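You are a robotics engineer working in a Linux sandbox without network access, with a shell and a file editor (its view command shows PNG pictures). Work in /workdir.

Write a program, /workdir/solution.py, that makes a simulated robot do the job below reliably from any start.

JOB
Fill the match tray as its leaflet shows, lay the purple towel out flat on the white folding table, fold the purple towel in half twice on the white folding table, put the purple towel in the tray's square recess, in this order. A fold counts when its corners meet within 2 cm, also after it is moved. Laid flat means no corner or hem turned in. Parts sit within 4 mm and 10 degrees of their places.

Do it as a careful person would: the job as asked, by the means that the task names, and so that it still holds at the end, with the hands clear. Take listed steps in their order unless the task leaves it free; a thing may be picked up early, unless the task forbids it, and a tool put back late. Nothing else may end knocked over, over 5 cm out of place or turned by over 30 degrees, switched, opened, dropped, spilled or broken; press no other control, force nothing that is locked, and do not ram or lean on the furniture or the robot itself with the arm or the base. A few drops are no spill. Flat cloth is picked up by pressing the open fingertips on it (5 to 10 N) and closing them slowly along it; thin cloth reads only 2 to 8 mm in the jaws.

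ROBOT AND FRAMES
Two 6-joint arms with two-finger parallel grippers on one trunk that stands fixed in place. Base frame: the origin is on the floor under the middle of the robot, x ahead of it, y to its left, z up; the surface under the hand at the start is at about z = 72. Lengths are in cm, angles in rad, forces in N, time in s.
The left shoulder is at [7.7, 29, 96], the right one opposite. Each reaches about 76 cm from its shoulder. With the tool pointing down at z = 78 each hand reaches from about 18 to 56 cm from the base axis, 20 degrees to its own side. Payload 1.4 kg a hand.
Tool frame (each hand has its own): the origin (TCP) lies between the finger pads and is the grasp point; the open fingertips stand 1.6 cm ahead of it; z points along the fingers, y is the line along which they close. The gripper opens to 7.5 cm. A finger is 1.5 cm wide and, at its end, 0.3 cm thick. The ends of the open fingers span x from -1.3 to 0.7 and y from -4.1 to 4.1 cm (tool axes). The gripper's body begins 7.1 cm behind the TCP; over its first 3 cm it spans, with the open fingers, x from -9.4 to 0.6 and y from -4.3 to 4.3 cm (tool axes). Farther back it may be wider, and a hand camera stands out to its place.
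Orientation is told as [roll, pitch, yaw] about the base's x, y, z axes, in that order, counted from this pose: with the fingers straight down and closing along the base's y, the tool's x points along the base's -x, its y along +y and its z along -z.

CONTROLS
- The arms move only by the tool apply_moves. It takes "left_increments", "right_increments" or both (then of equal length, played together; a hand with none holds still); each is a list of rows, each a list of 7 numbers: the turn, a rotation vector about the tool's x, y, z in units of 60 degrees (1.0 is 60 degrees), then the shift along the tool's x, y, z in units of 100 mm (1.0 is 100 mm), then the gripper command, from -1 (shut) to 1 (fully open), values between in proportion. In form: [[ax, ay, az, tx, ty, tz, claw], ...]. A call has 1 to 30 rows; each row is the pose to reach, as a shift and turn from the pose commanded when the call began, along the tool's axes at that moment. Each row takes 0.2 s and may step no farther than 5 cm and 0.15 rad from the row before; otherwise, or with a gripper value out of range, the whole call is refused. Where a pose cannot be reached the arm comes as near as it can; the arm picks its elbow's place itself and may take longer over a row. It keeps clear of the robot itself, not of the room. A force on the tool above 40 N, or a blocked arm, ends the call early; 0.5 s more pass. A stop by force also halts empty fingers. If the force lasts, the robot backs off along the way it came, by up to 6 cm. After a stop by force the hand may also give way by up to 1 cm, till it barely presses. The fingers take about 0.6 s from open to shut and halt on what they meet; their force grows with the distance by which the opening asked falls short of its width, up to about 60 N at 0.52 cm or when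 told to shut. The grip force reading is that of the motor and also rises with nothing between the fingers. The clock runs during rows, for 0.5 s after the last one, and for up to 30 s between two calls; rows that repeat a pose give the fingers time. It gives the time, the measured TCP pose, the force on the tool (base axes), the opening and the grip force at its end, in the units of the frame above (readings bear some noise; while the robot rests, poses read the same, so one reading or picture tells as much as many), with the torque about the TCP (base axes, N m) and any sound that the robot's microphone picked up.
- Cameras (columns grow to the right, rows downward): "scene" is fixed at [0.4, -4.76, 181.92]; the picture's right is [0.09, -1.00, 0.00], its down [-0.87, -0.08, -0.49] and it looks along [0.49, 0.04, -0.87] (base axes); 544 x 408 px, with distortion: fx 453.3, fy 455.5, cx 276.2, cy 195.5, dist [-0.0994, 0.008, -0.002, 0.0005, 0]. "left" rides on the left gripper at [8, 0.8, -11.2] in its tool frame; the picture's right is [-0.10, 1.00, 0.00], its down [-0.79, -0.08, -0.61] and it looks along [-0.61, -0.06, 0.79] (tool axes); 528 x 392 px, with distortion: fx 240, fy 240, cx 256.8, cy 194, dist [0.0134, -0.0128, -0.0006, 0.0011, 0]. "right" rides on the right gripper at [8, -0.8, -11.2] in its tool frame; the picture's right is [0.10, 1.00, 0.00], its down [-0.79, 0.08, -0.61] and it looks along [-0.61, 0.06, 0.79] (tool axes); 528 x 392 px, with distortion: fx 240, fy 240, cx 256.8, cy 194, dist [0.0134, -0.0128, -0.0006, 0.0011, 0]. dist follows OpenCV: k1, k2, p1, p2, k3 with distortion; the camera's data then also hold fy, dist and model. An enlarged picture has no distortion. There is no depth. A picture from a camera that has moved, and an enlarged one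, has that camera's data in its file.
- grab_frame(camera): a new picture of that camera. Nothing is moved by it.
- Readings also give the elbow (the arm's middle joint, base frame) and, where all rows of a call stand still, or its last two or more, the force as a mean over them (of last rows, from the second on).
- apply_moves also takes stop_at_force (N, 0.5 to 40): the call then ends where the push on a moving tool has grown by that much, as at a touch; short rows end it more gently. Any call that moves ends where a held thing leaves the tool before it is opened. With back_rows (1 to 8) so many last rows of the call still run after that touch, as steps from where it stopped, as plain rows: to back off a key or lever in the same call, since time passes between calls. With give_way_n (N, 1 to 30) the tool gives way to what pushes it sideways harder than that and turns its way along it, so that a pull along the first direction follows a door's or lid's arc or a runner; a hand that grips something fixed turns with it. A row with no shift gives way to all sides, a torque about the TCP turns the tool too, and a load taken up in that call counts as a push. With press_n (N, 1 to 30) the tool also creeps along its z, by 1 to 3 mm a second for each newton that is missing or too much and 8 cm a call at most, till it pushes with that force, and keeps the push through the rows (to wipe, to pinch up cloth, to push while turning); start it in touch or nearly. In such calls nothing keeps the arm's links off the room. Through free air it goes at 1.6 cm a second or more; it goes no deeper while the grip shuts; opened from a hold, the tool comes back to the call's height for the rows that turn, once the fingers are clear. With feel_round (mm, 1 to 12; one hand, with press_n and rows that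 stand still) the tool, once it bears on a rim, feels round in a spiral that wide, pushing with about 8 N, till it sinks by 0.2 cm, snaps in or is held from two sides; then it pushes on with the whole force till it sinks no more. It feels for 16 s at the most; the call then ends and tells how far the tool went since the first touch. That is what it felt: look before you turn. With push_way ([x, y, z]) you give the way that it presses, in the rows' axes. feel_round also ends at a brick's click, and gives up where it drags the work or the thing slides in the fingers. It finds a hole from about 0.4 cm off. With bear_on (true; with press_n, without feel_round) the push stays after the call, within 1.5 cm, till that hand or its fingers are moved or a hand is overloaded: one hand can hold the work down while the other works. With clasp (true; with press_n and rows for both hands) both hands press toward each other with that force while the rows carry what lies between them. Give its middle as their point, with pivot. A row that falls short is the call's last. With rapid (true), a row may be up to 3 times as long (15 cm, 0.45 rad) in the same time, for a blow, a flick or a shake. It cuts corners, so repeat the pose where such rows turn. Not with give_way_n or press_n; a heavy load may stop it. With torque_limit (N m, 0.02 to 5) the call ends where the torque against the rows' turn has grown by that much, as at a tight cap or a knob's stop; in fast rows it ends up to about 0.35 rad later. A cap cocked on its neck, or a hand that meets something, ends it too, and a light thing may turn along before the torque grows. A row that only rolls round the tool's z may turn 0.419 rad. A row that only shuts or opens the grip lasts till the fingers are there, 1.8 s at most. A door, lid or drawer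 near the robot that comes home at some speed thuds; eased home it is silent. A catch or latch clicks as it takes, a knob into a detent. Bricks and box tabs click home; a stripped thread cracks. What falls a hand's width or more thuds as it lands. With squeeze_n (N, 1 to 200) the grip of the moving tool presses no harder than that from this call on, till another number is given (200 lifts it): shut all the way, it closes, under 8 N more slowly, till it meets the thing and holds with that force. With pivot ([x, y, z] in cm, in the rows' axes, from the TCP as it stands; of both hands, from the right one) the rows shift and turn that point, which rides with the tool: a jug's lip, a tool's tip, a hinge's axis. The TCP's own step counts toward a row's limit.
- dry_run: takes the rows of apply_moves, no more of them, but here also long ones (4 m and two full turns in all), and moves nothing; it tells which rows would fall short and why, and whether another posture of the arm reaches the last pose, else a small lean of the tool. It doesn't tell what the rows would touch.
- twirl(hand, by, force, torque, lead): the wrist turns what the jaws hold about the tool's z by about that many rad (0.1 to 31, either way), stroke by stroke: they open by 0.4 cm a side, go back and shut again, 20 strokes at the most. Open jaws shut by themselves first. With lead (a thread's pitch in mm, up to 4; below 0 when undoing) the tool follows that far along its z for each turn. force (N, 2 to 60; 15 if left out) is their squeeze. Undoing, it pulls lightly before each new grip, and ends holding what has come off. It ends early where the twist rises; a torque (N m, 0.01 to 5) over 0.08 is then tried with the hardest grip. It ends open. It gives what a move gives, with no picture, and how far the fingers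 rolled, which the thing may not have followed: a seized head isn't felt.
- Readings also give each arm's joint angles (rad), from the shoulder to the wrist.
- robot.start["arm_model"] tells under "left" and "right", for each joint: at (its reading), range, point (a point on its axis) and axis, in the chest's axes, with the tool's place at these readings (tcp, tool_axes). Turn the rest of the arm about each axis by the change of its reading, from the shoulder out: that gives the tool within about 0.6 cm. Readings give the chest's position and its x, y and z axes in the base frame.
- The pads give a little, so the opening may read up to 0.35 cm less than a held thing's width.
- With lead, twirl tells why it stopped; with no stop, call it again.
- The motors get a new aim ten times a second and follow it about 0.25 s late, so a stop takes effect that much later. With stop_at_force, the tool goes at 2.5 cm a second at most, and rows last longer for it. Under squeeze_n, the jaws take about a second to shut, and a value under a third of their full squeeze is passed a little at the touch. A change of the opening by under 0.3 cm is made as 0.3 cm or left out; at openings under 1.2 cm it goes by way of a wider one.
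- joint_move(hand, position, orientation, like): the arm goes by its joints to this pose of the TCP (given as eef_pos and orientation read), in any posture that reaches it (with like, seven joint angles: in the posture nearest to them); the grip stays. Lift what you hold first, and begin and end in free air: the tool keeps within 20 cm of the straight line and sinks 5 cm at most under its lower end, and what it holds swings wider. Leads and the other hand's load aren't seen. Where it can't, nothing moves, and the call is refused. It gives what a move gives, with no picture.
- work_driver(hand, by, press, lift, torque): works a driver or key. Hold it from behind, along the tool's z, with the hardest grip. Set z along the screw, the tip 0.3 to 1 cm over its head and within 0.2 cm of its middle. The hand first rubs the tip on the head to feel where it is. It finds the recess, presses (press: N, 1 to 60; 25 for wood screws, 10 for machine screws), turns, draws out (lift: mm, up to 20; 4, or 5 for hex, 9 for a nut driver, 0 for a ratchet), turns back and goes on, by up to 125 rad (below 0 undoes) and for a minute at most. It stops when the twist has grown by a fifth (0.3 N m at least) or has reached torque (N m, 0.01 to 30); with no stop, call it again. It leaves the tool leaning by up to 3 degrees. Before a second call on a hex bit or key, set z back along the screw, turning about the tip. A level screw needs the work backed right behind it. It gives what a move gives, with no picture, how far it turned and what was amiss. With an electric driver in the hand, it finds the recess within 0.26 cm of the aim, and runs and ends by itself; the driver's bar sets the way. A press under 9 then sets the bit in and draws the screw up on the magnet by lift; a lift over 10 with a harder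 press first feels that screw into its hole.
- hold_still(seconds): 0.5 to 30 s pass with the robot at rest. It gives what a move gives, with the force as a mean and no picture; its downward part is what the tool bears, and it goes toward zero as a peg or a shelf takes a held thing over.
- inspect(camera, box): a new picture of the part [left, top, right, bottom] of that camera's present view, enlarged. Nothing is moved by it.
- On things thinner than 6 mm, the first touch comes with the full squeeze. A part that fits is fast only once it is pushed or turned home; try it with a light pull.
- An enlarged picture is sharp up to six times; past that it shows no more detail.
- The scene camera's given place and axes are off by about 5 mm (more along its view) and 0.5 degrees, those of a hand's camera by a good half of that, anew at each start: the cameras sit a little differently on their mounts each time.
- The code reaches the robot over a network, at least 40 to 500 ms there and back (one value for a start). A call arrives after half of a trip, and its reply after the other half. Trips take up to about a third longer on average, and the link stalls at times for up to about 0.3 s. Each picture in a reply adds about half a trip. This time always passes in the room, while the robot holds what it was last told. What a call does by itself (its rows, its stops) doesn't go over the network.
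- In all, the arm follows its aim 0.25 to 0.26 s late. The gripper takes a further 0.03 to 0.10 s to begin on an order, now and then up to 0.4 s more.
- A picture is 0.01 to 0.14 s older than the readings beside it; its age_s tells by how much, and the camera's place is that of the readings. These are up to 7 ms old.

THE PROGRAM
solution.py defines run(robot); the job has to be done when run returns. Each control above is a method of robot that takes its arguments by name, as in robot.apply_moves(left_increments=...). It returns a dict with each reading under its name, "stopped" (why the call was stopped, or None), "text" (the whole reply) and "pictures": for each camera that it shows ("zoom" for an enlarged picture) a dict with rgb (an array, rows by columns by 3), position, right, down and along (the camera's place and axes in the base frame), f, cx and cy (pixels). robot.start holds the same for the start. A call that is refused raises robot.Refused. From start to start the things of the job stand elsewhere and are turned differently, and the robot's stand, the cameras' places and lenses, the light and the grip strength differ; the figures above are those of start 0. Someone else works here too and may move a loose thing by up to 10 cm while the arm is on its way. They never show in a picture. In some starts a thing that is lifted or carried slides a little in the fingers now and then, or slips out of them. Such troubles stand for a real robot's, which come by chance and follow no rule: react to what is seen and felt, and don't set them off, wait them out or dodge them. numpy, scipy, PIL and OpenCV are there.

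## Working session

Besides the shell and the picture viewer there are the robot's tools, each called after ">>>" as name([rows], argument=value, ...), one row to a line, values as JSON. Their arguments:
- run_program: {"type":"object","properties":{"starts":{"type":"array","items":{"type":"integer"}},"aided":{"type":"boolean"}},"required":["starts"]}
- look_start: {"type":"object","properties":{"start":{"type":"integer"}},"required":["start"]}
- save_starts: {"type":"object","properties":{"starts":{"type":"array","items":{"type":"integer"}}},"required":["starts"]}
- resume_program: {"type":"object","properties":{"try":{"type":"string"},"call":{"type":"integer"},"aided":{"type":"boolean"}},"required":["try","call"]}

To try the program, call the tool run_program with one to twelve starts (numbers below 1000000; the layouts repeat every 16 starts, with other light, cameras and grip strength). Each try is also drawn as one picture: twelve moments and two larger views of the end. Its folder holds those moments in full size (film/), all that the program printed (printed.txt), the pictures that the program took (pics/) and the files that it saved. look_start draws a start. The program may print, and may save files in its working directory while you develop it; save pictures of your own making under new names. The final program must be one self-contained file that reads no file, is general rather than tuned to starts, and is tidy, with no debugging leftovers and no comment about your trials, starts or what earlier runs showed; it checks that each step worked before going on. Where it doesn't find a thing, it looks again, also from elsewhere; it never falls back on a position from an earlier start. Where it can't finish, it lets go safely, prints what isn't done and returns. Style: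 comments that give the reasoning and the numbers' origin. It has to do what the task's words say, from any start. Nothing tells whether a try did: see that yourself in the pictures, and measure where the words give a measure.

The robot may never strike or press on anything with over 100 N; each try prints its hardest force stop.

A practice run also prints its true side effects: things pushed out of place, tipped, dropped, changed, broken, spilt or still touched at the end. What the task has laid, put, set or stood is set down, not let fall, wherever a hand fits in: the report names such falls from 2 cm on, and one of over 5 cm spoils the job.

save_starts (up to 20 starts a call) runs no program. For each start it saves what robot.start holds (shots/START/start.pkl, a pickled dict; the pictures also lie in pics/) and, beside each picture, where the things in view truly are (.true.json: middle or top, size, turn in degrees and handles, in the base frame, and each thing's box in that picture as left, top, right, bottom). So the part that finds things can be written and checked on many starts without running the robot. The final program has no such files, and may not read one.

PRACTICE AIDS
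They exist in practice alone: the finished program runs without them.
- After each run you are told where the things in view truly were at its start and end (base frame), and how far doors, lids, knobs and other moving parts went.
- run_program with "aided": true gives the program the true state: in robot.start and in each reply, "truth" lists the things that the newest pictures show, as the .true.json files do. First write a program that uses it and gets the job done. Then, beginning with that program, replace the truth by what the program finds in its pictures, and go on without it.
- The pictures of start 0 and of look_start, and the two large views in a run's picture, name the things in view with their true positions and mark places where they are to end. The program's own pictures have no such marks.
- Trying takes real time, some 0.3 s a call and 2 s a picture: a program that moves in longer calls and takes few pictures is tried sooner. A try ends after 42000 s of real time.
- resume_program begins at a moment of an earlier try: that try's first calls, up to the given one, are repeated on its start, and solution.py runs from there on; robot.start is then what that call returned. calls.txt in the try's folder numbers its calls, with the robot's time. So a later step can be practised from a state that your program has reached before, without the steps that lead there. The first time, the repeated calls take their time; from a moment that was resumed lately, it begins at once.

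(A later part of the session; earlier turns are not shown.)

```bash
cd /workdir && cat src/80_towel.py src/90_main.py
```

```text
# ------------------------------------------------------------------------------------------ the towel's three steps

HANG = 25.5     # fingertips this high over the table hold the towel by two corners just clear of it
# In the second fold the inner layer takes the shorter way, and ends pi * LAYER or a little more, 2 cm, past the outer
# one. So the first fold sets its upper layer this far toward the end that stays, which shares that out between both ends.
SHEAR = 0.95
ROUNDS = 16     # looks at the towel, each followed by one step; the job usually takes five or six
ASIDE = 5.0     # a pinch leaves a crease that would curl a corner for good, so hems are pinched this far from their ends


class Figure:
    """The towel lying as an oblong, with the axes ahead and left that are nearest to the robot's own."""

    def __init__(self, corners):
        self.middle = corners.mean(0)
        edges = np.roll(corners, -1, 0) - corners
        self.ahead = max((unit(k * (edges[i] - edges[i + 2])) for i in (0, 1) for k in (1, -1)), key=lambda way: way[0])
        self.left = np.cross(UP, self.ahead)
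        self.corners = {(i, j): corners[(corners @ (i * self.ahead + j * self.left)).argmax()]
                        for i in (1, -1) for j in (1, -1)}
        self.depths = [norm(self.corners[1, j] - self.corners[-1, j]) for j in (1, -1)]
        self.widths = [norm(self.corners[i, 1] - self.corners[i, -1]) for i in (1, -1)]

    @staticmethod
    def upright(middle, half, yaw):
        return Figure(square_about(middle, half, yaw)[[0, 2, 3, 1]])

    def hem(self, i, j, aside=ASIDE, edges=2):
        """The grasp on the far (i = 1) or near (-1) hem, beside its left (j = 1) or right (-1) corner."""
        return Grasp(self.corners[i, j], [i * self.ahead, j * self.left][:edges], 1, aside)

    def side(self, j, layers):
        """The grasp in the middle of a stack's left or right side."""
        return Grasp(self.corners[-1, j], [j * self.left, -self.ahead], layers, np.mean(self.depths) / 2)

    def shows(self, folds):
        """Whether its size is that of the towel after so many folds. A fold that is 2 cm off adds 1 cm to the half."""
        whole, half = (TOWEL - 1.4, TOWEL + 2.0), (TOWEL / 2 - 1.3, TOWEL / 2 + 1.6)
        return all(low < size < high for sizes, (low, high) in
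                   ((self.depths, half if folds else whole), (self.widths, half if folds == 2 else whole)) for size in sizes)


class Towel:
    """The work on the towel. folds tells how far it has got: None, 0 (laid flat), 1 or 2."""

    def __init__(self, table):
        self.table, self.rig = table, table.rig
        self.hands = dict(zip(self.rig.arms.values(), (1, -1)))     # each arm's own side
        self.middle, self.folds, self.tried = table.tray.point(10, 30, TABLE), None, []
        area = table.tray.point(0, 44, TABLE)
        views = list(itertools.islice(table.views_of(area, 42), 1))
        self.rig.park(*self.hands, clear=square_about(area, 16))
        self.chart, self.bare = bare_table(self.rig.look(), *views, towel_too=True)
        self.site = self.find_site()

    def room(self, points):
        """How far the bare table reaches around these points."""
        return sample(self.bare, self.chart.pixels(points))

    def find_site(self):
        """The place for the flat towel: on bare table, clear of the shelf, each corner in easy reach of its arm."""
        def cost(site):
            points = square_about(at(site, TABLE), TOWEL / 2, site[2], 9)
            reach = max(norm(points[i, :2] - SHOULDER[side][:2]) for i, side in ((80, 'left'), (72, 'right')))
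            # The towel lands up to 2.5 cm off, and on its right a finger has to come down beside it later.
            free = self.room(points).reshape(9, 9)
            return (3 * max(0, 2.5 - free.min()) + 1.5 * max(0, 4.5 - free[:5, 0].min()) + 0.3 * max(0, reach - 54)
                    + 2 * max(0, reach - 61) + max(0, 26.5 - points[:, 0].min()) + 3 * abs(site[2])
                    + max(0, self.table.first_tray.local(points)[:, 0].max() + 5 - LEAFLET))

        x, y, yaw = min(itertools.product(range(36, 48), range(-10, 36), np.arange(-40, 41, 8) * DEG), key=cost)
        return Figure.upright(np.array([x, y, TABLE]), TOWEL / 2, yaw)

    def see(self):
        """The towel's figure, if it lies as an oblong, and the holds for spreading it.

        The hands' cameras help out where the scene camera shows neither a whole oblong nor a good hold.
        """
        table, rig, holds = self.table, self.rig, []
        rig.park(*self.hands, clear=square_about(self.middle, 16))
        found = towel_middle(rig.look())
        for arm in self.hands:
            found = found or search_with_hand(rig, arm, towel_middle)
        if not found:
            raise Trouble('the towel was not found')
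        self.middle = found[0]
        for view in itertools.chain([rig.look(None, square_about(self.middle, 17), 2.0)], table.views_of(self.middle, 42, 20)):
            view.hidden = table.covered(view, table.parts)
            outline = Outline([view], self.middle, 28, 2 ** (self.folds or 0))
            corners = outline.oblong()
            holds += self.holds_for(outline)
            if corners is not None and outline.seen.mean() > 0.93:
                return Figure(corners), holds
            if self.folds is None and outline.seen.all() and outline.area < 580 and max(holds, default=[0])[0] > 0.5:
                break
        return None, holds

    # ---- laying it flat

    def holds_for(self, outline):
        """Pairs of grasps by which the towel may open out, and single ones, as (promise, a tie-break, grasps).

        Best are two corners with a straight hem between them, then a corner and the other end of what shows of its
        hem. Either leaves the two trailing corners free for the next round. Where the hands would be in each other's
        way, one of them can first tow that corner into reach. What has been tried promises less.
        """
        tips = outline.tips()
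        grasps = {i: Grasp(place, sides) for i, (_, place, sides) in tips.items()}
        count, options = len(outline.points), []
        for i, (likeness, corner, _) in tips.items():
            options.append((0.05 * likeness, [grasps[i]]))
            for j in tips:
                between = grasps[j].point - corner
                if i < j and 12 < norm(between) < TOWEL + 1.5:
                    # Neighbouring corners have the cloth to one side of them; a hold across the middle leaves it doubled.
                    aside = min(1.0, abs(cross(unit(between), outline.middle - corner)) / 4)
                    options.append((0.4 * (likeness + 0.1) * (tips[j][0] + 0.1) * aside ** 2, [grasps[i], grasps[j]]))
            for sense in 1, -1:
                run = outline.hem(i, sense)
                if run < 100:
                    continue
                spot = at(outline.points[(i + sense * min(run - 15, round(10 * (TOWEL - ASIDE)))) % count], TABLE)
                along = unit(spot - corner)
                outward = sense * np.cross(along, UP)
                # A short hem has to leave room for both hands.
                first = Grasp(corner, [outward, -along], 1, np.interp(run, (140, 200), (3.0, ASIDE)))
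                options += [(likeness * run / 330, [first, Grasp(spot, [outward])]), (likeness * run / 450, [first])]
                end = min(tips, key=lambda j: abs(sense * (j - i) % count - run))
                if sense == 1 and run > 220 and abs((end - i) % count - run) < 25:
                    options.append((1.5 * math.sqrt((likeness + 0.05) * (tips[end][0] + 0.05)),
                                    [first, Grasp(tips[end][1], [outward, along], 1, ASIDE)]))
        return [(promise * 0.6 ** sum(norm(grasp.spot - old) < 4 for grasp in hold for old in self.tried), id(hold), hold)
                for promise, hold in options]

    def plan_spread(self, hold):
        """How the hands can take the towel by these grasps and lay it on the site, never turning it over; or None.

        Returns (cost, their first axes, their last axes, the grasps, the grasps at the end, the way of the laying).
        """
        site, options = self.site, []
        for arms in itertools.permutations(self.hands, len(hold)):
            starts = {arm: hold[arms.index(arm)] for arm in self.hands if arm in arms}
            left, right = (list(starts.values())[i].point for i in (0, -1))
            # Cloth on the robot's side of the hands is laid down outward, the hands ending at the far edge.
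            i = 1 if cross(left - right, self.middle - right) > 0 else -1
            ends = {arm: site.hem(i, self.hands[arm], start.aside, len(start.sides)) for arm, start in starts.items()}
            way = i * site.ahead
            if len(hold) == 1:
                pull = ends[arms[0]].point - left
                plan = norm(pull) > 10 and transfer(self.table, starts, ends, self.towing, 50, 60)
                extra = 4 * unit(pull) @ hold[0].inward     # a tow back across the heap would only roll it over
            else:
                # The hands stay as far apart as they are. One that holds a plain hem takes all of the shortfall.
                loose = [arm for arm, grasp in starts.items() if len(grasp.sides) == 1] or list(starts)
                shortfall = np.subtract(*(math.dist(*(grasp.spot for grasp in each.values())) for each in (ends, starts)))
                for arm in loose:
                    ends[arm] = ends[arm].shifted(-shortfall / len(loose) * self.hands[arm] * site.left)
                plan, extra = transfer(self.table, starts, ends, functools.partial(self.raising, way), 50, 90), 0.0
            if plan:
                options.append((plan[0] + extra, *plan[1:], starts, ends, way))
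        return min(options, key=lambda option: option[0], default=None)

    @staticmethod
    def towing(starts, ends):
        """The curve that drags the heap over the table by one corner; sideways at first, to get round the ball rest."""
        return lambda t: {arm: (start + (ends[arm][0] - start) * [t ** 1.6, t, t] + min(2.0, 20 * t, 20 - 20 * t) * UP,
                                blend(R, ends[arm][1], t)) for arm, (start, R) in starts.items()}

    @staticmethod
    def raising(way, starts, ends):
        """The curve from the pinches up to where the towel hangs, ready to be laid down along way to the ends."""
        (middle, across), (goal, onward) = (
            (np.mean(points, 0), (points[0] - points[-1]) * [1, 1, 0])
            for points in ([point for point, _ in stops.values()] for stops in (starts, ends)))
        # The laying is 31 cm long, so that it drags the towel's trailing edge straight; the shelf may cut it short.
        goal = goal - min(31.0, (goal[0] - 20.5) / max(way[0], 0.1)) * way
        turn = wrap(heading(onward) - heading(across))

        def curve(t):
            centre = at(middle + t * t * (goal - middle), middle[2] + (TABLE + HANG - middle[2]) * t * (2 - t))
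            return {arm: (centre + sign * (0.5 - 0.02 * t) * rot([0, 0, t * t * turn]) @ across,
                          blend(starts[arm][1], ends[arm][1], t)) for arm, sign in zip(starts, (1, -1))}

        return curve

    def spread(self, holds):
        """One round of laying flat, by the most promising hold that the arms can take."""
        rig = self.rig
        plan = next(filter(None, (self.plan_spread(hold) for *_, hold in sorted(holds, reverse=True))), None)
        if plan is None:
            raise Trouble('no place on the towel could be reached')
        _, first, last, starts, ends, way = plan
        self.tried += 2 * [grasp.spot for grasp in starts.values()]
        pinch(rig, starts, first)
        stops = {arm: ends[arm].held(R) for arm, R in last.items()}
        route = self.towing if len(starts) == 1 else functools.partial(self.raising, way)
        curve = route({arm: (tip_of(arm), arm.pose[1]) for arm in starts}, stops)
        follow(rig, curve, 4, 0.0, 0.08)
        self.tried = []
        follow(rig, curve, 18, 0.08)
        if len(starts) == 2:
            self.lay(curve(1.0), stops)
            self.tried = [tip_of(arm) for arm in ends]
        self.middle = self.site.middle
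        release(rig, {arm: end.shifted(tip_of(arm) - stops[arm][0]) for arm, end in ends.items()}, last)

    def lay(self, aloft, stops):
        """Pulls the hanging towel taut, and lays it down, dragging it after the hands to their stops."""
        top, goal = (np.mean([point for point, _ in each.values()], 0) for each in (aloft, stops))

        def hands(centre, span):
            return {arm: (centre + self.hands[arm] * span / 2 * self.site.left, R) for arm, (_, R) in stops.items()}

        span = asked = math.dist(*map(tip_of, stops))
        # The arms are springs: once the cloth is taut they lag, and 8 mm of that is a pull of 2 to 4 N.
        while asked - span < 0.8 and asked < TOWEL + 2:
            asked += 1.3
            follow(self.rig, lambda t: hands(top, span + t * (asked - span)), 3)
            span = math.dist(*map(tip_of, stops))
        # The trailing edge first brushes the table, which flips a curled corner back before it can be caught under.
        follow(self.rig, lambda t: hands(at(top + min(1.0, t / 0.9) * (goal - top),
                                            TABLE + np.interp(t, (0, 0.3, 0.86, 1), (HANG, HANG - 5, 1.3, 0.5))), span), 26)

    # ---- folding it

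    @staticmethod
    def arch(starts, ends):
        """The curve of a fold. It rises at 55 degrees: any steeper, it would pull the half that stays after it."""
        return lambda t: {arm: (start + t * (ends[arm][0] - start)
                                + 0.45 * norm(ends[arm][0] - start) * math.sin(math.pi * t) * UP, blend(R, ends[arm][1], t))
                          for arm, (start, R) in starts.items()}

    def fold(self, figure):
        """Folds the far half onto the near one with both hands, or then the right half onto the left one with one hand.

        The pinched spot goes to its mirror image. Returns False if the arms can't do that where the towel lies.
        """
        rig, ahead, left = self.rig, figure.ahead, figure.left
        if self.folds == 0:
            if self.room(figure.corners[-1, -1] + TOWEL / 4 * ahead) < min(1.2, self.room(self.site.corners[-1, -1]) - 2):
                return False    # the second fold's outer finger would come down on something
            starts, targets = ({arm: figure.hem(i, j) for arm, j in self.hands.items()} for i in (1, -1))
            # Cloth doesn't shear, so the upper layer can only be set aside by turning it about the crease's middle.
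            across, aims = ahead, {arm: SHEAR * (j * (1 - 2 * ASIDE / TOWEL) * ahead + (1 - 2 * BITE[1] / TOWEL) * left) for arm, j in self.hands.items()}
        else:
            arm = rig.arms['left']
            starts, targets = {arm: figure.side(-1, 2)}, {arm: figure.side(1, 2)}
            across, aims = left, {arm: 0.5 * left}
        lift = (2 ** self.folds * LAYER + 0.15) * UP
        plan = transfer(self.table, starts, {arm: target.shifted(lift) for arm, target in targets.items()}, self.arch,
                        20, 9, mirrored=True)
        if not plan:
            return False
        _, first, last = plan
        bites = pinch(rig, starts, first)
        held = {arm: (tip_of(arm), arm.pose[1]) for arm in starts}

        def ends():
            result = {}
            for arm, target in targets.items():
                p, R = target.pose(last[arm], target.shut)
                spot = target.point + bites[arm] - 2 * (bites[arm] @ across) * across + aims[arm]
                result[arm] = target.shifted(at(spot - p - R @ target.finger(last[arm], target.shut), 0.0) + lift)
            return result

        def curve():
            return self.arch(held, {arm: end.held(last[arm]) for arm, end in ends().items()})

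        follow(rig, curve(), 4, 0.0, 0.1)
        follow(rig, curve(), 16, 0.1, 0.8)
        targets = {arm: target.found_by(rig, arm) or target for arm, target in targets.items()}
        follow(rig, curve(), 7, 0.8, 0.98)
        trim(rig, {arm: (*end.pose(last[arm], end.shut), 0.0) for arm, end in ends().items()})
        release(rig, ends(), last)
        self.folds += 1
        return True

    # ---- putting it in the tray

    @staticmethod
    def sledging(first, last, starts, ends):
        """The curve that draws the packet along behind its raised edge, setting out along first and arriving along last.

        Hanging free, its layers would swing apart. 4.5 cm up, the leading edge clears the ball rest and the tray's rim.
        The hand, which has rolled by 30 degrees for the pinch, is upright on the way, so that the layers bend less.
        """
        (arm, (origin, R0)), (goal, R1) = *starts.items(), *ends.values()
        length = norm(goal - origin)
        knots = np.array([origin, origin + length / 4 * first, goal - length / 2 * last, goal])

        def curve(t):
            place = np.array([(1 - t) ** 3, 3 * t * (1 - t) ** 2, 3 * t * t * (1 - t), t ** 3]) @ knots
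            rise = min(1.0, norm((place - origin)[:2]) / 3, norm((place - goal)[:2]) / 7)
            roll = np.interp(t, (0, 0.04, 0.97, 1), (0, 30 * DEG, 30 * DEG, 0)) * np.cross(first, UP)
            return {arm: (at(place, place[2] + rise * (TABLE + 4.5 - place[2])), rot(roll) @ blend(R0, R1, min(1.0, t / 0.75)))}

        return curve

    def stow(self, figure):
        """Takes the packet by its last crease, where no layer can slip out or shift, and lays it in the recess."""
        table, rig, arm = self.table, self.rig, self.rig.arms['right']
        pose = table.lookout(arm, table.tray.point(0, 0), 34)
        if pose:
            rig.go(arm, *pose, OPEN)
            table.update_tray(arm)
        tray, start = table.tray, figure.side(-1, 4)
        turn = rot([0, 0, wrap(tray.yaw - heading(figure.ahead))])
        end = Grasp(tray.point(RECESS_U, 0, TRAY_FLOOR) + turn @ (start.point - figure.middle),
                    [turn @ side for side in start.sides], 4, start.aside)
        route = functools.partial(self.sledging, -start.inward, -end.inward)
        plan = transfer(table, {arm: start}, {arm: end}, route, 20, 30)
        if not plan:
            raise Trouble('the recess is out of reach')
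        _, first, last = plan
        pinch(rig, {arm: start}, first)
        curve = route({arm: (tip_of(arm), arm.pose[1])}, {arm: end.held(last[arm])})
        follow(rig, curve, 6, 0.0, 0.1)
        follow(rig, curve, 30, 0.1)
        release(rig, {arm: end}, last)
        self.middle = tray.point(RECESS_U, 0, TRAY_FLOOR)

    def stowed(self):
        """Whether a hand's picture shows the packet inside the recess, no larger than it should be."""
        for view in self.table.views_of(self.middle, 30, 13):
            outline = Outline([self.table.measure_tray(view) or view], self.middle, 16, 4)
            if outline.area > 100 and outline.seen.mean() > 0.9:
                inside = self.table.tray.local(np.c_[outline.points, np.zeros(len(outline.points))])[:, :2] - (RECESS_U, 0)
                sizes = cv2.minAreaRect(outline.points.astype(np.float32))[1]
                return (abs(inside) < np.add(RECESS_HALF, 0.3)).all() and max(sizes) < TOWEL / 2 + 3
        return False

    def put_down(self):
        """After a mishap: whatever the shut jaws may still hold is laid down across the site, and let go."""
        rig, site = self.rig, self.site
        arms = [arm for arm in self.hands if arm.opening == 0]
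        if not arms:
            return
        tips = {arm: tip_of(arm) for arm in arms}
        middle = np.mean(list(tips.values()), 0)
        if middle[2] > TABLE + 7:
            side = math.copysign(1, (middle - site.middle) @ site.ahead)
            for place in at(site.middle + 5 * side * site.ahead, middle[2]), at(site.middle - 8 * side * site.ahead, TABLE + 2):
                rig.move(in_step({arm: (*tip_pose(arm, at(tips[arm] - middle + place, place[2]), arm.pose[1]), 0.0)
                                  for arm in arms}, 2.0), touching=True)
        else:
            rig.move(in_step({arm: (*tip_pose(arm, at(tips[arm], min(tips[arm][2], TABLE + 3)), arm.pose[1]), 0.0)
                              for arm in arms}, 1.0), touching=True)
        rig.grip({arm: 4.5 for arm in arms})
        rig.move(in_step({arm: (*tip_pose(arm, tip_of(arm) + HOVER * UP, arm.pose[1]), 4.5) for arm in arms}, 1.5))

    def work(self):
        """Looks, and does the next step that the towel's shape allows. A shape that is wrong is laid flat anew."""
        for _ in range(ROUNDS):
            figure, holds = self.see()
            self.folds = next((folds for folds in (self.folds or 0, 0) if figure and figure.shows(folds)), None)
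            try:
                if self.folds == 2:
                    self.stow(figure)
                    if self.stowed():
                        return
                elif self.folds is None or not self.fold(figure):
                    self.folds = None
                    self.spread(holds)
            except (Mishap, self.rig.robot.Refused):
                self.put_down()
        raise Trouble('the towel would not ' + ('lie flat' if self.folds is None else 'stay folded'))


# ------------------------------------------------------------------------------------------------------ the job

STEPS = ('fill the tray', 'lay the towel flat', 'fold it in half', 'fold it in half again', 'put it in the recess')


def review(table):
    """Looks into the tray once more. A part that no picture shows in its seat counts as not seated again."""
    unseen = table.parts
    views = itertools.chain(*(table.views_of(table.tray.point(u, 0), 30, 16) for u in (10, 15)))
    while unseen and (view := next(views, None)):
        unseen = [part for part in unseen if not check_seated(table, view, part)]
    for part in unseen:
        part.centre, part.likeness = None, 0.0
    return not unseen


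def run(robot):
    rig, towel, undone = Rig(robot), None, STEPS
    try:
        table = Table(rig, calibrate(rig))
        fill_tray(table)
        undone, towel = STEPS[1:], Towel(table)
        towel.work()
        undone, towel = STEPS[:1], None
        if not review(table):
            fill_tray(table)
        print('The job is done.')
    except (Trouble, robot.Refused) as trouble:
        if towel and towel.folds is not None:
            undone = undone[towel.folds + 1:]
        print(f'Stopped, because {trouble}. Not done: {", ".join(undone)}.')
    rig.park(*rig.arms.values())
```

```bash
cd /workdir && cat src/dev2.py tmp/hooks.py tmp/e8.py tmp/x0.py tmp/x4.py
```

```text
# ---- development hooks (logging only)
import pickle as _pk, time as _tm, os as _os, sys as _sys, traceback as _tb
np.set_printoptions(precision=2, suppress=True, linewidth=190)
class D:
    t0=_tm.time(); n=0; truth={}; rig=None; time=0; tag=''; f=None
START=int(_os.getcwd().rsplit('start',1)[-1]) if 'start' in _os.getcwd() else -1
def log(*a):
    if D.f is None: D.f=open('dev.txt','a',buffering=1)
    print('[%6.1f %4d p%d]'%(D.time,_tm.time()-D.t0,D.n),*[round(float(x),3) if isinstance(x,(float,np.floating)) else x for x in a],file=D.f)
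class _Spy:
    def __init__(s,robot):
        s._r=robot; s.start=robot.start; s.Refused=robot.Refused; s._note(robot.start)
    def _note(s,r):
        D.time=r.get('time',D.time)
        for t in r.get('truth') or []: D.truth[t['name']]=t
        if r.get('stopped'): log('STOPPED',r['stopped'])
        D.last=r
        return r
    def __getattr__(s,k):
        f=getattr(s._r,k)
        return lambda **kw: s._note(f(**kw))
_init=Rig.__init__
def _i(self,robot):
    _init(self,_Spy(robot)); D.rig=self
Rig.__init__=_i
_look=Rig.look
def _l(self,arm=None,*a,**k):
    v=_look(self,arm,*a,**k)
    _os.makedirs('v',exist_ok=True)
    white=arm.white if arm else self.white
    d={k:x for k,x in v.__dict__.items() if k not in('rgb','hsv','smooth','hidden')}
    d.update(png=cv2.imencode('.png',np.round(v.rgb*white).astype('u1'))[1],hid=cv2.imencode('.png',v.hidden)[1],white=white,cam=arm.side if arm else 'scene',
             tag=D.tag or _sys._getframe(1).f_code.co_name,truth=dict(D.truth),time=D.time,
             arms={s:dict(read=x.read,offset=x.offset,shift=x.shift,eye=x.eye,eye_axes=x.eye_axes,gap=x.gap,opening=x.opening,force=x.force) for s,x in self.arms.items()})
    _pk.dump(d,open('v/%03d.pkl'%D.n,'wb')); v.number=D.n; D.n+=1
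    return v
Rig.look=_l
NAMES={'white ball':'white match ball','red ball':'red match ball','yellow ball':'yellow match ball','blue chalk':'blue match chalk','green chalk':'green match chalk','timer':'sand shot timer','pick':'capped tip pick','shaper':'round tip shaper'}
def spy(owner,name,fmt=None):
    f=owner[name] if isinstance(owner,dict) else getattr(owner,name)
    def g(*a,**k):
        try: r=f(*a,**k)
        except Exception as e:
            log(name,'RAISED',repr(e)); raise
        try: log(name,*(fmt(r,*a,**k) if fmt else [r]))
        except IndexError: pass
        except Exception as e: log(name,"fmt error",repr(e))
        return r
    if isinstance(owner,dict): owner[name]=g
    else: setattr(owner,name,g)
G=globals()
spy(Tray,'fit',lambda r,s,v,*a:['q',r[1],'dc',r[0].c-v.c,'dR',rotvec(r[0].R@v.R.T)/DEG])
spy(G,'fingertips',lambda r,rig,arm:[arm.side,r and (r[2]-r[0].project(r[1])).ravel()/r[0].scale(r[1][0])])
spy(G,'adjust',lambda r,rig,*a:['tray',r.centre,r.yaw/DEG,*[(a.offset/DEG,a.shift,a.eye) for a in rig.arms.values()]])
def _terr(part,c):
    t=D.truth.get(NAMES[part.name]); return None if t is None or c is None else np.array(c)-t['centre']
spy(G,'plan',lambda r,t,p:[p.name,'cost',r[0],r[1].side,'take yaw/tilt',heading(-r[2][:,0])/DEG,math.asin(r[2][2,0]*-1)/DEG,'seat' if r[4] is None else r[4],'put',heading(-r[3][:,0])/DEG,math.asin(r[3][2,0]*-1)/DEG])
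spy(G,'close_look',lambda r,t,a,p:[r,p.centre,'vs truth',_terr(p,p.centre)])
spy(G,'take_part',lambda r,t,a,p,R:[r and r[0],'gap',a.gap])
spy(G,'sight_seat',lambda r,t,a,p,h:['foot off',p.centre-p.height/2*p.axes[:,2]-r[0],'true',_trueoff(p)-p.height/2*(p.axes[:,2]-UP)-1.4*UP,'lean',p.axes[:2,2]/DEG])
spy(G,'seat_in_pocket',lambda r,t,a,p,h,*k:[r,'foot z',(a.pose[0]+a.pose[1]@h[0])[2]-p.height/2-TRAY_TOP,'F',a.force])
_move=Rig.move
def _m(self,paths,*a,**k):
    r=_move(self,paths,*a,**k);f=_sys._getframe(1)
    if f.f_code.co_name=='push':
        L=f.f_back.f_locals;log('      push',np.array([L['low'],L['aside'],UP])@(L['where']()-L['mouth']),'F',np.array([L['low'],L['aside'],UP])@L['arm'].force)
    return r
Rig.move=_m
spy(G,'check_seated',lambda r,t,a,p:[r,'true off',_trueoff(p),D.truth.get(NAMES[p.name],{}).get('tilt')])
spy(Table,'search',lambda r,t,w:[[(p.name,round(p.likeness,2),None if p.centre is None else round(norm(_terr(p,p.centre)[:2]),1) if _terr(p,p.centre) is not None else '?') for p in w]])
def _trueoff(p):
    T=D.truth.get('wooden match tray');t=D.truth.get(NAMES[p.name])
    return None if not(T and t) else np.array(t['centre'])-p.seat(Tray(*T['centre'][:2],(T['yaw']+90)*DEG))
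_play=Rig.play
def _p(self,tracks,touching,options):
    r=_play(self,tracks,touching,options)
    if r: log('PLAY STOP',r,[(a.side,a.pose[0],t[-1][0]) for a,t in tracks.items()])
    return r
Rig.play=_p
_pfit=Part.fit
def _pf(self,view,c,ax,*a):
    r=_pfit(self,view,c,ax,*a)
    if _sys._getframe(1).f_code.co_name not in('pale_sightings','<genexpr>'): log('   pfit',self.name,'q',r[2],'d',r[0]-c)
    return r
Part.fit=_pf

def tw(): return D.truth.get('purple towel',{})
def own(): return np.array(tw().get('own_corners',np.zeros((4,3))),float)
def tilt_of(R): return round(hand_yaw(R)/DEG),round(math.asin(-R[2,0])/DEG)
def spread4():
    o=own();return 'maxH %.2f max3 %.2f'%(max(norm((a-b)[:2]) for a in o for b in o),max(norm(a-b) for a in o for b in o))
def corners_line(): return ['open',tw().get('lies_open',0),'top',tw().get('top_z'),own().tolist(),spread4()]
_oblong=Outline.oblong
def _ob(r):
    c=_oblong(r);f=c is not None and Figure(c);o=own()
    log('   outline area %.0f seen %.2f miss %.2f wavy %.2f'%(r.area,r.seen.mean(),getattr(r,'missing',9),getattr(r,'wavy',9)),f and (np.array(f.depths),np.array(f.widths)),
        'err',f and np.array([np.linalg.norm((o-k)[:,:2],axis=1).min() for k in c]))
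    return c
Outline.oblong=_ob
spy(Towel,'see',lambda r,s:['folds',s.folds,bool(r[0]),[round(h[0],2) for h in sorted(r[1],reverse=True)[:4]],'\n      TRUE',*corners_line()])
spy(Towel,'find_site',lambda r,s:[r.middle,heading(r.ahead)/DEG])
spy(Towel,'plan_spread',lambda r,s,h:[[(len(g.sides),g.point[:2]) for g in h],r and ['cost',round(float(r[0]),1),'way',r[5][0].round(1),[(a.side,tilt_of(r[1][a]),tilt_of(r[2][a])) for a in r[1]]]])
spy(Grasp,'found_by',lambda r,s,rig,arm:[arm.side,s.point,r and r.point-s.point,'to true',r and (lambda d:d[np.linalg.norm(d[:,:2],axis=1).argmin()])(own()-r.point)])
spy(G,'pinch',lambda r,rig,g,ax:[[(a.side,tilt_of(ax[a]),'gap',round(a.gap,2),'tip',tip_of(a),'bite',r[a]) for a in r]])
spy(G,'follow',lambda r,rig,curve,rows,start=0,end=1.:[rows,[(a.side[0],tip_of(a),'off',tip_of(a)-s[0],round(a.gap,2)) for a,s in curve(end).items()]])
spy(Towel,'fold');spy(Towel,'put_down');spy(Towel,'spread');spy(G,'review')
spy(Towel,'stowed',lambda r,s:[r,'END',s.table.tray.local(own()).round(1).tolist(),spread4(),'top',tw().get('top_z'),'\n     CORNERS',*corners_line()])
_move2=Rig.move
def _m2(self,paths,*a,**k):
    r=_move2(self,paths,*a,**k);f=_sys._getframe(1)
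    if f.f_code.co_name in('pinch','release'):
        for arm in paths:
            g=f.f_locals['grasps'][arm];R=f.f_locals['axes'][arm];p,Q,_=arm.pose
            fi=g.finger(R,arm.gap);fo=fi*[1,-1,1];i,o=p+Q@fi-g.point,p+Q@fo-g.point
            log('      ',f.f_code.co_name,arm.side[0],'inner %.2f z %.2f outer %.2f z %.2f gap %.2f'%(i@g.inward,i[2],o@g.inward,o[2],arm.gap),'F',arm.force)
    return r
Rig.move=_m2
_follow=follow
def follow(rig,curve,rows,start=0.,end=1.):
    _follow(rig,curve,rows,start,end)
    who=_sys._getframe(1).f_code.co_name
    if SHOTS and (who=='stow' or who=='fold' and rows in(4,7) or who=='spread' and rows in(18,)):
        D.tag=who+' %d'%rows
        arms=list(curve(0))
        if who=='stow' or who=='fold': [rig.look(a,[tip_of(a)],8) for a in arms]
        if who!='fold' and rows>10: rig.look(None,[tip_of(a)-8*UP for a in arms],20)
        D.tag='';log('   own',own().tolist(),spread4())
SHOTS=True
def packet():
    """corner offsets in the packet's frame (x toward the fold-1 crease, y away from the fold-2 crease), top to bottom"""
    o=own();m=o.mean(0);d=unit((np.array(tw()['centre'])-m)*[1,1,0]);A=rot([0,0,heading(d)+math.pi/4])
    p=(o[np.argsort(-o[:,2])]-[0,0,72.3])@A
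    return 'PACKET '+' '.join('[%.1f %.1f %.1f]'%tuple(q-p[-1]*[1,1,0]) for q in p)+' '+spread4()
spy(G,'transfer',lambda r,t,s,e,route,*a,**k:[bool(r),getattr(route,'args',[''])[0]] if _sys._getframe(2).f_code.co_name!='plan_spread' else [][0])

CLOTH_ONLY=(4,5,12,20,21,28,36,37,44,52,53,60)
ROUNDS=9
if START in CLOTH_ONLY:
    def fill_tray(table): table.search(table.parts)
    def review(table): return True
_run=run
def run(robot):
    try: _run(robot)
    except Exception as e:
        log(_tb.format_exc()); print('error',repr(e))
    D.rig.look();log('FINAL CORNERS',*corners_line());print(spread4())

# ---- resume harness
def revive(robot,run,start,n):
    class F: pass
    f=F();f.start=_pk.load(open('/workdir/shots/%d/start.pkl'%start,'rb'));f.Refused=robot.Refused
    rig=Rig(f);rig.robot=_Spy(robot)
    d=_pk.load(open('/workdir/runs/%03d_start%d/v/%03d.pkl'%(run,start,n),'rb'));assert d['cam']=='scene'
    rig.scene.c,rig.scene.R=d['c'],d['R']
    for s,a in rig.arms.items():
        for k in('offset','shift','eye','eye_axes','opening'): setattr(a,k,d['arms'][s][k])
    rig.take(rig.robot.hold_still(seconds=0.5))
    for a in rig.arms.values(): a.command=forward(a.side,a.read);rig.renew(a)
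    t=d['truth']['wooden match tray'];tray=Tray(*t['centre'][:2],(t['yaw']+90)*DEG);table=Table(rig,tray)
    for p in table.parts: p.centre,p.axes,p.seated=p.seat(tray),tray.axes,True
    w=Towel.__new__(Towel);w.table,w.rig=table,rig;w.hands=dict(zip(rig.arms.values(),(1,-1)));w.tried=[];w.folds=None
    w.chart=Chart((10,-70),(75,80),.5);w.bare=np.full(w.chart.xy.shape[:2],9,"f4");w.middle=at(d['truth']['purple towel']['centre'],TABLE);w.site=Figure.upright(w.middle,TOWEL/2,0.)
    return w
def peek(rig,label,arm=None,point=None):
    D.tag=label
    if arm: rig.look(arm,[tip_of(arm) if point is None else point],7)
    else: rig.look()
    D.tag='';log('PEEK',label,own().tolist())
    return own()
def run(robot):
    try: experiment(robot)
    except Exception as e: log(_tb.format_exc());print('error',repr(e))

def pk(label):
    D.rig.look();log('RES',label,packet(),'mid',np.array(tw()['centre']))
def scoop(rig,arm,g,roll,b):
    R0=attitude(g.yaw if abs(wrap(g.yaw))<1.6 else g.yaw+math.pi,10*DEG)
    approach(rig,{arm:(*g.pose(R0,g.wide,HOVER),g.wide)})
    g=g.found_by(rig,arm) or g
    way=g.inward;R=rot(roll*np.cross(way,UP))@R0;w0=3.3/math.sin(roll)
    def pose(inside,opening,lift=0.):
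        outer=g.rim+inside*way+(0.3+lift)*UP
        return outer-R@(g.finger(R0,opening)*[1,-1,1]),R
    def note(l):
        p,Q,_=arm.pose;fi=g.finger(R0,arm.gap);i,o=p+Q@fi-g.rim,p+Q@(fi*[1,-1,1])-g.rim
        log('      ',l,'inner %.2f z %.2f outer %.2f z %.2f gap %.2f'%(i@way,i[2],o@way,o[2],arm.gap),'F',arm.force)
    rig.move({arm:arm.path((*pose(-1.2,w0,3.5),w0),(*pose(-1.2,w0,0.6),w0),step=1.6)},touching=True);note('low')
    F=-3*UP+1.5*way
    rig.move({arm:[(*arm.pushing(*pose(-1.2,w0),-s*3*UP),w0) for s in(0,.5,1)]},touching=True);note('down')
    rig.move({arm:[(*arm.pushing(*pose(x,w0),F),w0) for x in np.linspace(-1.2,b-w0*math.cos(roll),6)]},touching=True);note('in');pk('   in')
    ops=[*np.linspace(w0,1.6,int((w0-1.6)/.33)+1)[1:],0.,0.,0.]
    rig.move({arm:[(*arm.pushing(*pose(b-max(o,1.1)*math.cos(roll),max(o,1.1)),F-2*UP),o) for o in ops]},True,squeeze_n=200);note('shut')
    D.tag='scooped';rig.look(arm,[tip_of(arm)],8);D.tag='';log('RES    shut',packet())
    return g,R0
def cycle(rig,arm,g,roll,b,carry,step=3.0):
    g,R0=scoop(rig,arm,g,roll*DEG,b);way=g.inward;axis=np.cross(way,UP)
    end=g.shifted(-step*way);start=tip_of(arm);goal=end.held(R0)[0]
    def curve(t):
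        r=np.interp(t,(0,.1,.5,.75,1),(roll,roll,carry,carry,30))*DEG
        xy=start+np.interp(t,(0,.2,.7,1),(0,-.15,.8,1))*(goal-start)
        return {arm:(at(xy,np.interp(t,(0,.3,.7,1),(start[2],TABLE+4.5,TABLE+4.5,goal[2]))),rot(r*axis)@R0)}
    try: follow(rig,curve,22)
    except Mishap: log('RES lost')
    gap=arm.gap
    release(rig,{arm:end},{arm:R0});pk('cycle roll %d b %.1f carry %d gap %.2f'%(roll,b,carry,gap))
    return end
def nudge(rig,arm,g,inside,depth,slide):
    R0=attitude(g.yaw if abs(wrap(g.yaw))<1.6 else g.yaw+math.pi,10*DEG);p=g.rim+inside*g.inward
    rig.move({arm:arm.path((*tip_pose(arm,at(p,TABLE+5),R0),3.0))})
    rig.move({arm:arm.path((*tip_pose(arm,at(p,TABLE+depth),R0),3.0),step=.7)},True);log('      nudge down',tip_of(arm)-p,arm.force)
    q=p+slide*g.inward
    rig.move({arm:arm.path((*tip_pose(arm,at(q,TABLE+depth),R0),3.0),step=.4)},True);log('      nudge slid',tip_of(arm)-p,arm.force)
    rig.move({arm:arm.path((*tip_pose(arm,at(tip_of(arm),TABLE+6),R0),3.0),step=1.5)});pk('nudge inside %.1f depth %.1f slide %.1f'%(inside,depth,slide))
def experiment(robot):
    w=revive(robot,18,10,16);w.folds=2;rig=w.rig;arm=rig.arms['right']
    fig,_=w.see();pk('start');g=fig.side(-1,4)
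    BITE[4]=2.2;g=g.shifted(0*UP)
    g=cycle(rig,arm,g,55,2.8,30)
    g=cycle(rig,arm,g,55,2.8,0)
    g=cycle(rig,arm,g,45,2.4,0)
    nudge(rig,arm,g,8,1.7,2.0)
    g=cycle(rig,arm,g.shifted(g.inward),57,3.8,15)
    print('ok')
```

```bash
cd /workdir && cat src/40_parts.py
```

```text
# ---------------------------------------------------------------------------------------------- seeing the parts
# In the leaflet's order. Each part has its half width, its height, its colour (hue, spread, least saturation) and the
# prisms that make its outline: half width, lower and upper end, and whether it bears that colour. The prisms were
# fitted to enlarged pictures, so they allow for the rounded rims.

BALL = 3.075
CHALK = [(1.10, 2.4, 2.68, True), (1.18, 0.03, 2.35, False)]
KINDS = {
    'white ball': (BALL, 2 * BALL, None, []),
    'red ball': (BALL, 2 * BALL, (2, 13, 0.5), []),
    'yellow ball': (BALL, 2 * BALL, (43, 12, 0.33), []),
    'blue chalk': (1.2, 2.7, (209, 18, 0.3), CHALK),
    'green chalk': (1.2, 2.7, (141, 20, 0.28), CHALK),
    'timer': (1.2, 5.0, (24, 10, 0.36), [(1.19, 4.5, 4.97, True), (1.19, 0.03, 0.5, True)]),
    'pick': (0.8, 4.2, (2, 13, 0.36), [(0.79, 3.0, 4.1, True), (0.78, 0.05, 2.9, False)]),
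    'shaper': (1.4, 3.0, (43, 12, 0.28), [(1.39, 0.05, 2.92, True)]),
}


def hull_mask(view, points, margin=0.0):
    """The part of a picture that a convex body with these points covers, with a margin in cm."""
    mask = np.zeros(view.rgb.shape[:2], np.uint8)
    if ((points - view.c) @ view.R[:, 2]).max() > 1:
        hull = cv2.convexHull(np.clip(view.project(points), -9000, 9000).round().astype(np.int32))
        cv2.fillConvexPoly(mask, hull, 1)
        if margin:
            cv2.polylines(mask, [hull], True, 1, int(min(2 * margin * view.scale(points.mean(0)), 200)) + 1)
    return mask


def hull_area(pixels):
    """The area and the middle of the convex hull of some pixels."""
    m = cv2.moments(cv2.convexHull(np.reshape(pixels, (-1, 2)).astype(np.float32)))
    return m['m00'], np.array([m['m10'], m['m01']]) / max(m['m00'], 1e-9)


class Part:
    """A part and what is known of it: its middle and its own axes (z is its upward axis), or None for both."""

    def __init__(self, name):
        self.name = name
        self.half, self.height, self.colour, self.prisms = KINDS[name]
        self.ball, self.square = not self.prisms, HOLES[name][3]
        self.centre = self.axes = None
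        self.likeness, self.refuted = 0.0, []
        self.seated = False

    def seat(self, tray):
        """Where its middle belongs. A ball rests on the rim of its hole, the rest on the tray's floor."""
        u, v, size, _ = HOLES[self.name]
        return tray.point(u, v, TRAY_TOP + math.sqrt(BALL ** 2 - size ** 2) if self.ball else TRAY_FLOOR + self.height / 2)

    def tint(self, view):
        if not self.colour:
            return (ramp(view.hsv[..., 1], 0.4, 0.32) * ramp(view.hsv[..., 2], 0.3, 0.4)).astype(np.float32)
        tint = view.tint(*self.colour, 0.12)
        if self.name == 'shaper':   # its top is a dark disc in a brass ring that may glare, so its patches are filled in
            for blob in cv2.findContours((tint > 0.3).astype(np.uint8), cv2.RETR_EXTERNAL, cv2.CHAIN_APPROX_SIMPLE)[0]:
                if cv2.contourArea(blob) > 0.25 * hull_area(blob)[0]:
                    cv2.fillConvexPoly(tint, cv2.convexHull(blob), 1.0)
        return tint

    def outline(self, eye):
        """The outline in the part's own axes as seen from the point eye, and which of its points are coloured."""
        if self.ball:
            way, share = unit(eye), BALL / norm(eye)
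            across = unit(np.cross(way, [0.1, 1.0, 0.2]))
            edges = ring(np.zeros(3), BALL * math.sqrt(1 - share ** 2), 48) @ np.array([across, np.cross(way, across), way])
            edges[0] += way * BALL * share
            return edges, np.ones(48, bool)
        pieces, coloured = [], []
        for half, low, high, tinted in self.prisms:
            low, high = low - self.height / 2, high - self.height / 2
            rim = oblong(np.zeros(3), (half, half), 0.25) if self.square else ring(np.zeros(3), half, 36)
            near = ((eye - rim[0]) * rim[2]).sum(1) > 0
            # On the near side the outline follows the lower rim, on the far side the upper one.
            rim[0, :, 2] = np.where(near == (eye[2] > high), low, high)
            own = [rim if tinted else rim[:, near]]
            if self.square:
                radius = half * math.sqrt(2) - 0.05
                sides = sorted((toward((i + 0.5) * math.pi / 2) for i in range(4)),
                               key=lambda side: wrap(heading(eye - radius * side) - heading(eye)))[::3]
            else:
                spread = math.acos(min(1.0, half / max(norm(eye[:2]), 1e-6)))
                sides, radius = [toward(heading(eye) + k * spread) for k in (-1, 1)], half
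            if norm(eye[:2]) > 3 * half:
                own += [np.array([[at(radius * side, z)], [UP], [side]])
                        for side in sides for z in np.arange(low + 0.2, high - 0.15, 0.2)]
            pieces += own
            coloured += [tinted] * sum(piece.shape[1] for piece in own)
        return np.concatenate(pieces, 1), np.array(coloured)

    def contour(self, view, centre, axes, coloured_only=False):
        """Points on its outline when it lies so."""
        edges, coloured = self.outline((view.c - centre) @ axes)
        return centre + edges[0][coloured | (not coloured_only)] @ axes.T

    def fit(self, view, centre, axes, shift, turn, reaches):
        """Fits the outline to a picture, given how far the guess may be off in shift and turn (3 numbers each).

        Returns the middle, the axes and how much of the outline fits.
        """
        tint = self.tint(view)
        if self.name in ('red ball', 'yellow ball', 'shaper'):   # a glossy rim mirrors the table and loses its colour
            tint = cv2.dilate(tint, np.ones((2 * round(0.3 * view.scale(centre)) + 1,) * 2, np.uint8))
        x = np.zeros(6)
        spread = np.maximum(np.r_[shift, turn], 1e-4)
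        # The plain body is hard to tell from shadows, so it joins in only for the last, short search.
        for stage in reaches[:-1], reaches[-1:]:
            edges, coloured = self.outline((view.c - centre - x[:3]) @ rot(x[3:]) @ axes)
            if len(stage) > 1:
                edges, coloured = edges[:, coloured], coloured[coloured]

            def model(change):
                moved = edges @ (rot(change[3:]) @ axes).T
                moved[0] += centre + change[:3]
                return view, moved

            def contrast(inner, outer, deep):
                step = np.linalg.norm(inner - outer, axis=-1)
                if not self.colour:
                    return 3 * step * (sample(tint, deep) > 0.5)
                paler = np.linalg.norm(outer / (outer.sum(-1, keepdims=True) + 0.1)
                                       - inner / (inner.sum(-1, keepdims=True) + 0.1), axis=-1)
                return np.where(coloured[:, None], (step + 2 * paler) / 3 * (sample(tint, deep) > 0.4), step)

            x, quality = fit_edges(model, x, spread, stage, contrast)
        return centre + x[:3], rot(x[3:]) @ axes, quality

    def sightings(self, view, blocked):
        """Where a picture may show the part standing on the table: a list of (likeness, middle, yaw)."""
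        if not self.colour:
            return self.pale_sightings(view, blocked)
        mask = ((self.tint(view) > 0.5) & (blocked == 0)).astype(np.uint8)
        mask = cv2.morphologyEx(mask, cv2.MORPH_CLOSE, np.ones((3, 3), np.uint8))
        found = []
        for blob in cv2.findContours(mask, cv2.RETR_EXTERNAL, cv2.CHAIN_APPROX_NONE)[0]:
            area, middle = hull_area(blob)
            if area < 8 or view.rays(middle)[2] > -0.3:
                continue
            level = TABLE + self.height / 2
            centre, yaw = view.on_plane(middle, level), 0.0
            if self.square:
                top = view.on_plane(blob[:, 0], TABLE + self.height)[:, :2]
                yaw = cv2.minAreaRect(top.astype(np.float32))[2] * DEG
            for _ in range(2):
                expected, own = hull_area(view.project(self.contour(view, centre, rot([0, 0, yaw]), True)))
                centre = centre + view.on_plane(middle, level) - view.on_plane(own, level)
            shape = hull_mask(view, self.contour(view, centre, rot([0, 0, yaw]), True))
            covered = cv2.fillConvexPoly(np.zeros_like(shape), cv2.convexHull(blob), 1)
            found.append(((shape & covered).sum() / max((shape | covered).sum(), 1), centre, yaw))
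        return found

    def pale_sightings(self, view, blocked):
        """The white ball has no colour to go by, so every place is tried for a round, faint edge with white inside."""
        corners = view.on_plane([(0, 0), (view.size[0], 0), view.size, (0, view.size[1])], TABLE + BALL)
        chart = Chart(np.maximum(corners.min(0)[:2], (10, -75)), np.minimum(corners.max(0)[:2], (75, 75)), 0.3)
        centres = np.c_[chart.xy.reshape(-1, 2), np.full(chart.xy[..., 0].size, TABLE + BALL)]
        pale = self.tint(view) * (blocked == 0)
        centres = centres[sample(pale, view.project(centres)) > 0.5]
        if not len(centres):
            return []
        ways = (centres - view.c) / np.linalg.norm(centres - view.c, axis=1, keepdims=True)
        across = np.cross(ways, view.R[:, 1])
        across /= np.linalg.norm(across, axis=1, keepdims=True)
        middle = view.project(centres)
        axes = [view.project(centres + BALL * d) - view.project(centres - BALL * d) for d in (across, np.cross(ways, across))]
        blur, logs = max(0.8, 0.12 * view.scale(np.median(centres, 0))), np.log(view.rgb + 0.1)
        detail = cv2.GaussianBlur(logs, (0, 0), blur) - cv2.GaussianBlur(logs, (0, 0), 3 * blur)    # no soft shadows
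        gy, gx = np.gradient(detail, axis=(0, 1))
        # The edge's direction at twice its angle, so that it is the same for a light ball and a dark one.
        grain = np.dstack([(gx * gx - gy * gy).sum(-1), (2 * gx * gy).sum(-1)])
        grain /= (gx * gx + gy * gy).sum(-1, keepdims=True) + np.float32(0.003 / blur) ** 2
        score, inside = np.zeros(len(centres)), np.zeros(len(centres))
        for angle in np.arange(32) * math.pi / 16:
            spoke = (axes[0] * math.cos(angle) + axes[1] * math.sin(angle)) / 2
            tx, ty = (axes[1] * math.cos(angle) - axes[0] * math.sin(angle)).T
            a, b = sample(grain, middle + spoke).T
            agreement = (a * (ty * ty - tx * tx) - 2 * b * tx * ty) / (tx * tx + ty * ty)
            score += agreement * abs(agreement) / 32
            inside += (sample(pale, middle + 0.7 * spoke) + sample(pale, middle + 0.25 * spoke)) / 64
        score *= ramp(inside, 0.6, 0.9)
        found = []
        for _ in range(3):
            best, place = score.max(), centres[score.argmax()]
            score[np.linalg.norm(centres - place, axis=1) < BALL] = 0
            if best > 0.3:
                centre, _, quality = self.fit(view, place, np.eye(3), [0.5, 0.5, 0.3], [0, 0, 0], (0.5, 0.3, 0.15))
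                found.append(((best + quality) / 2, centre, 0.0))
        return found
```

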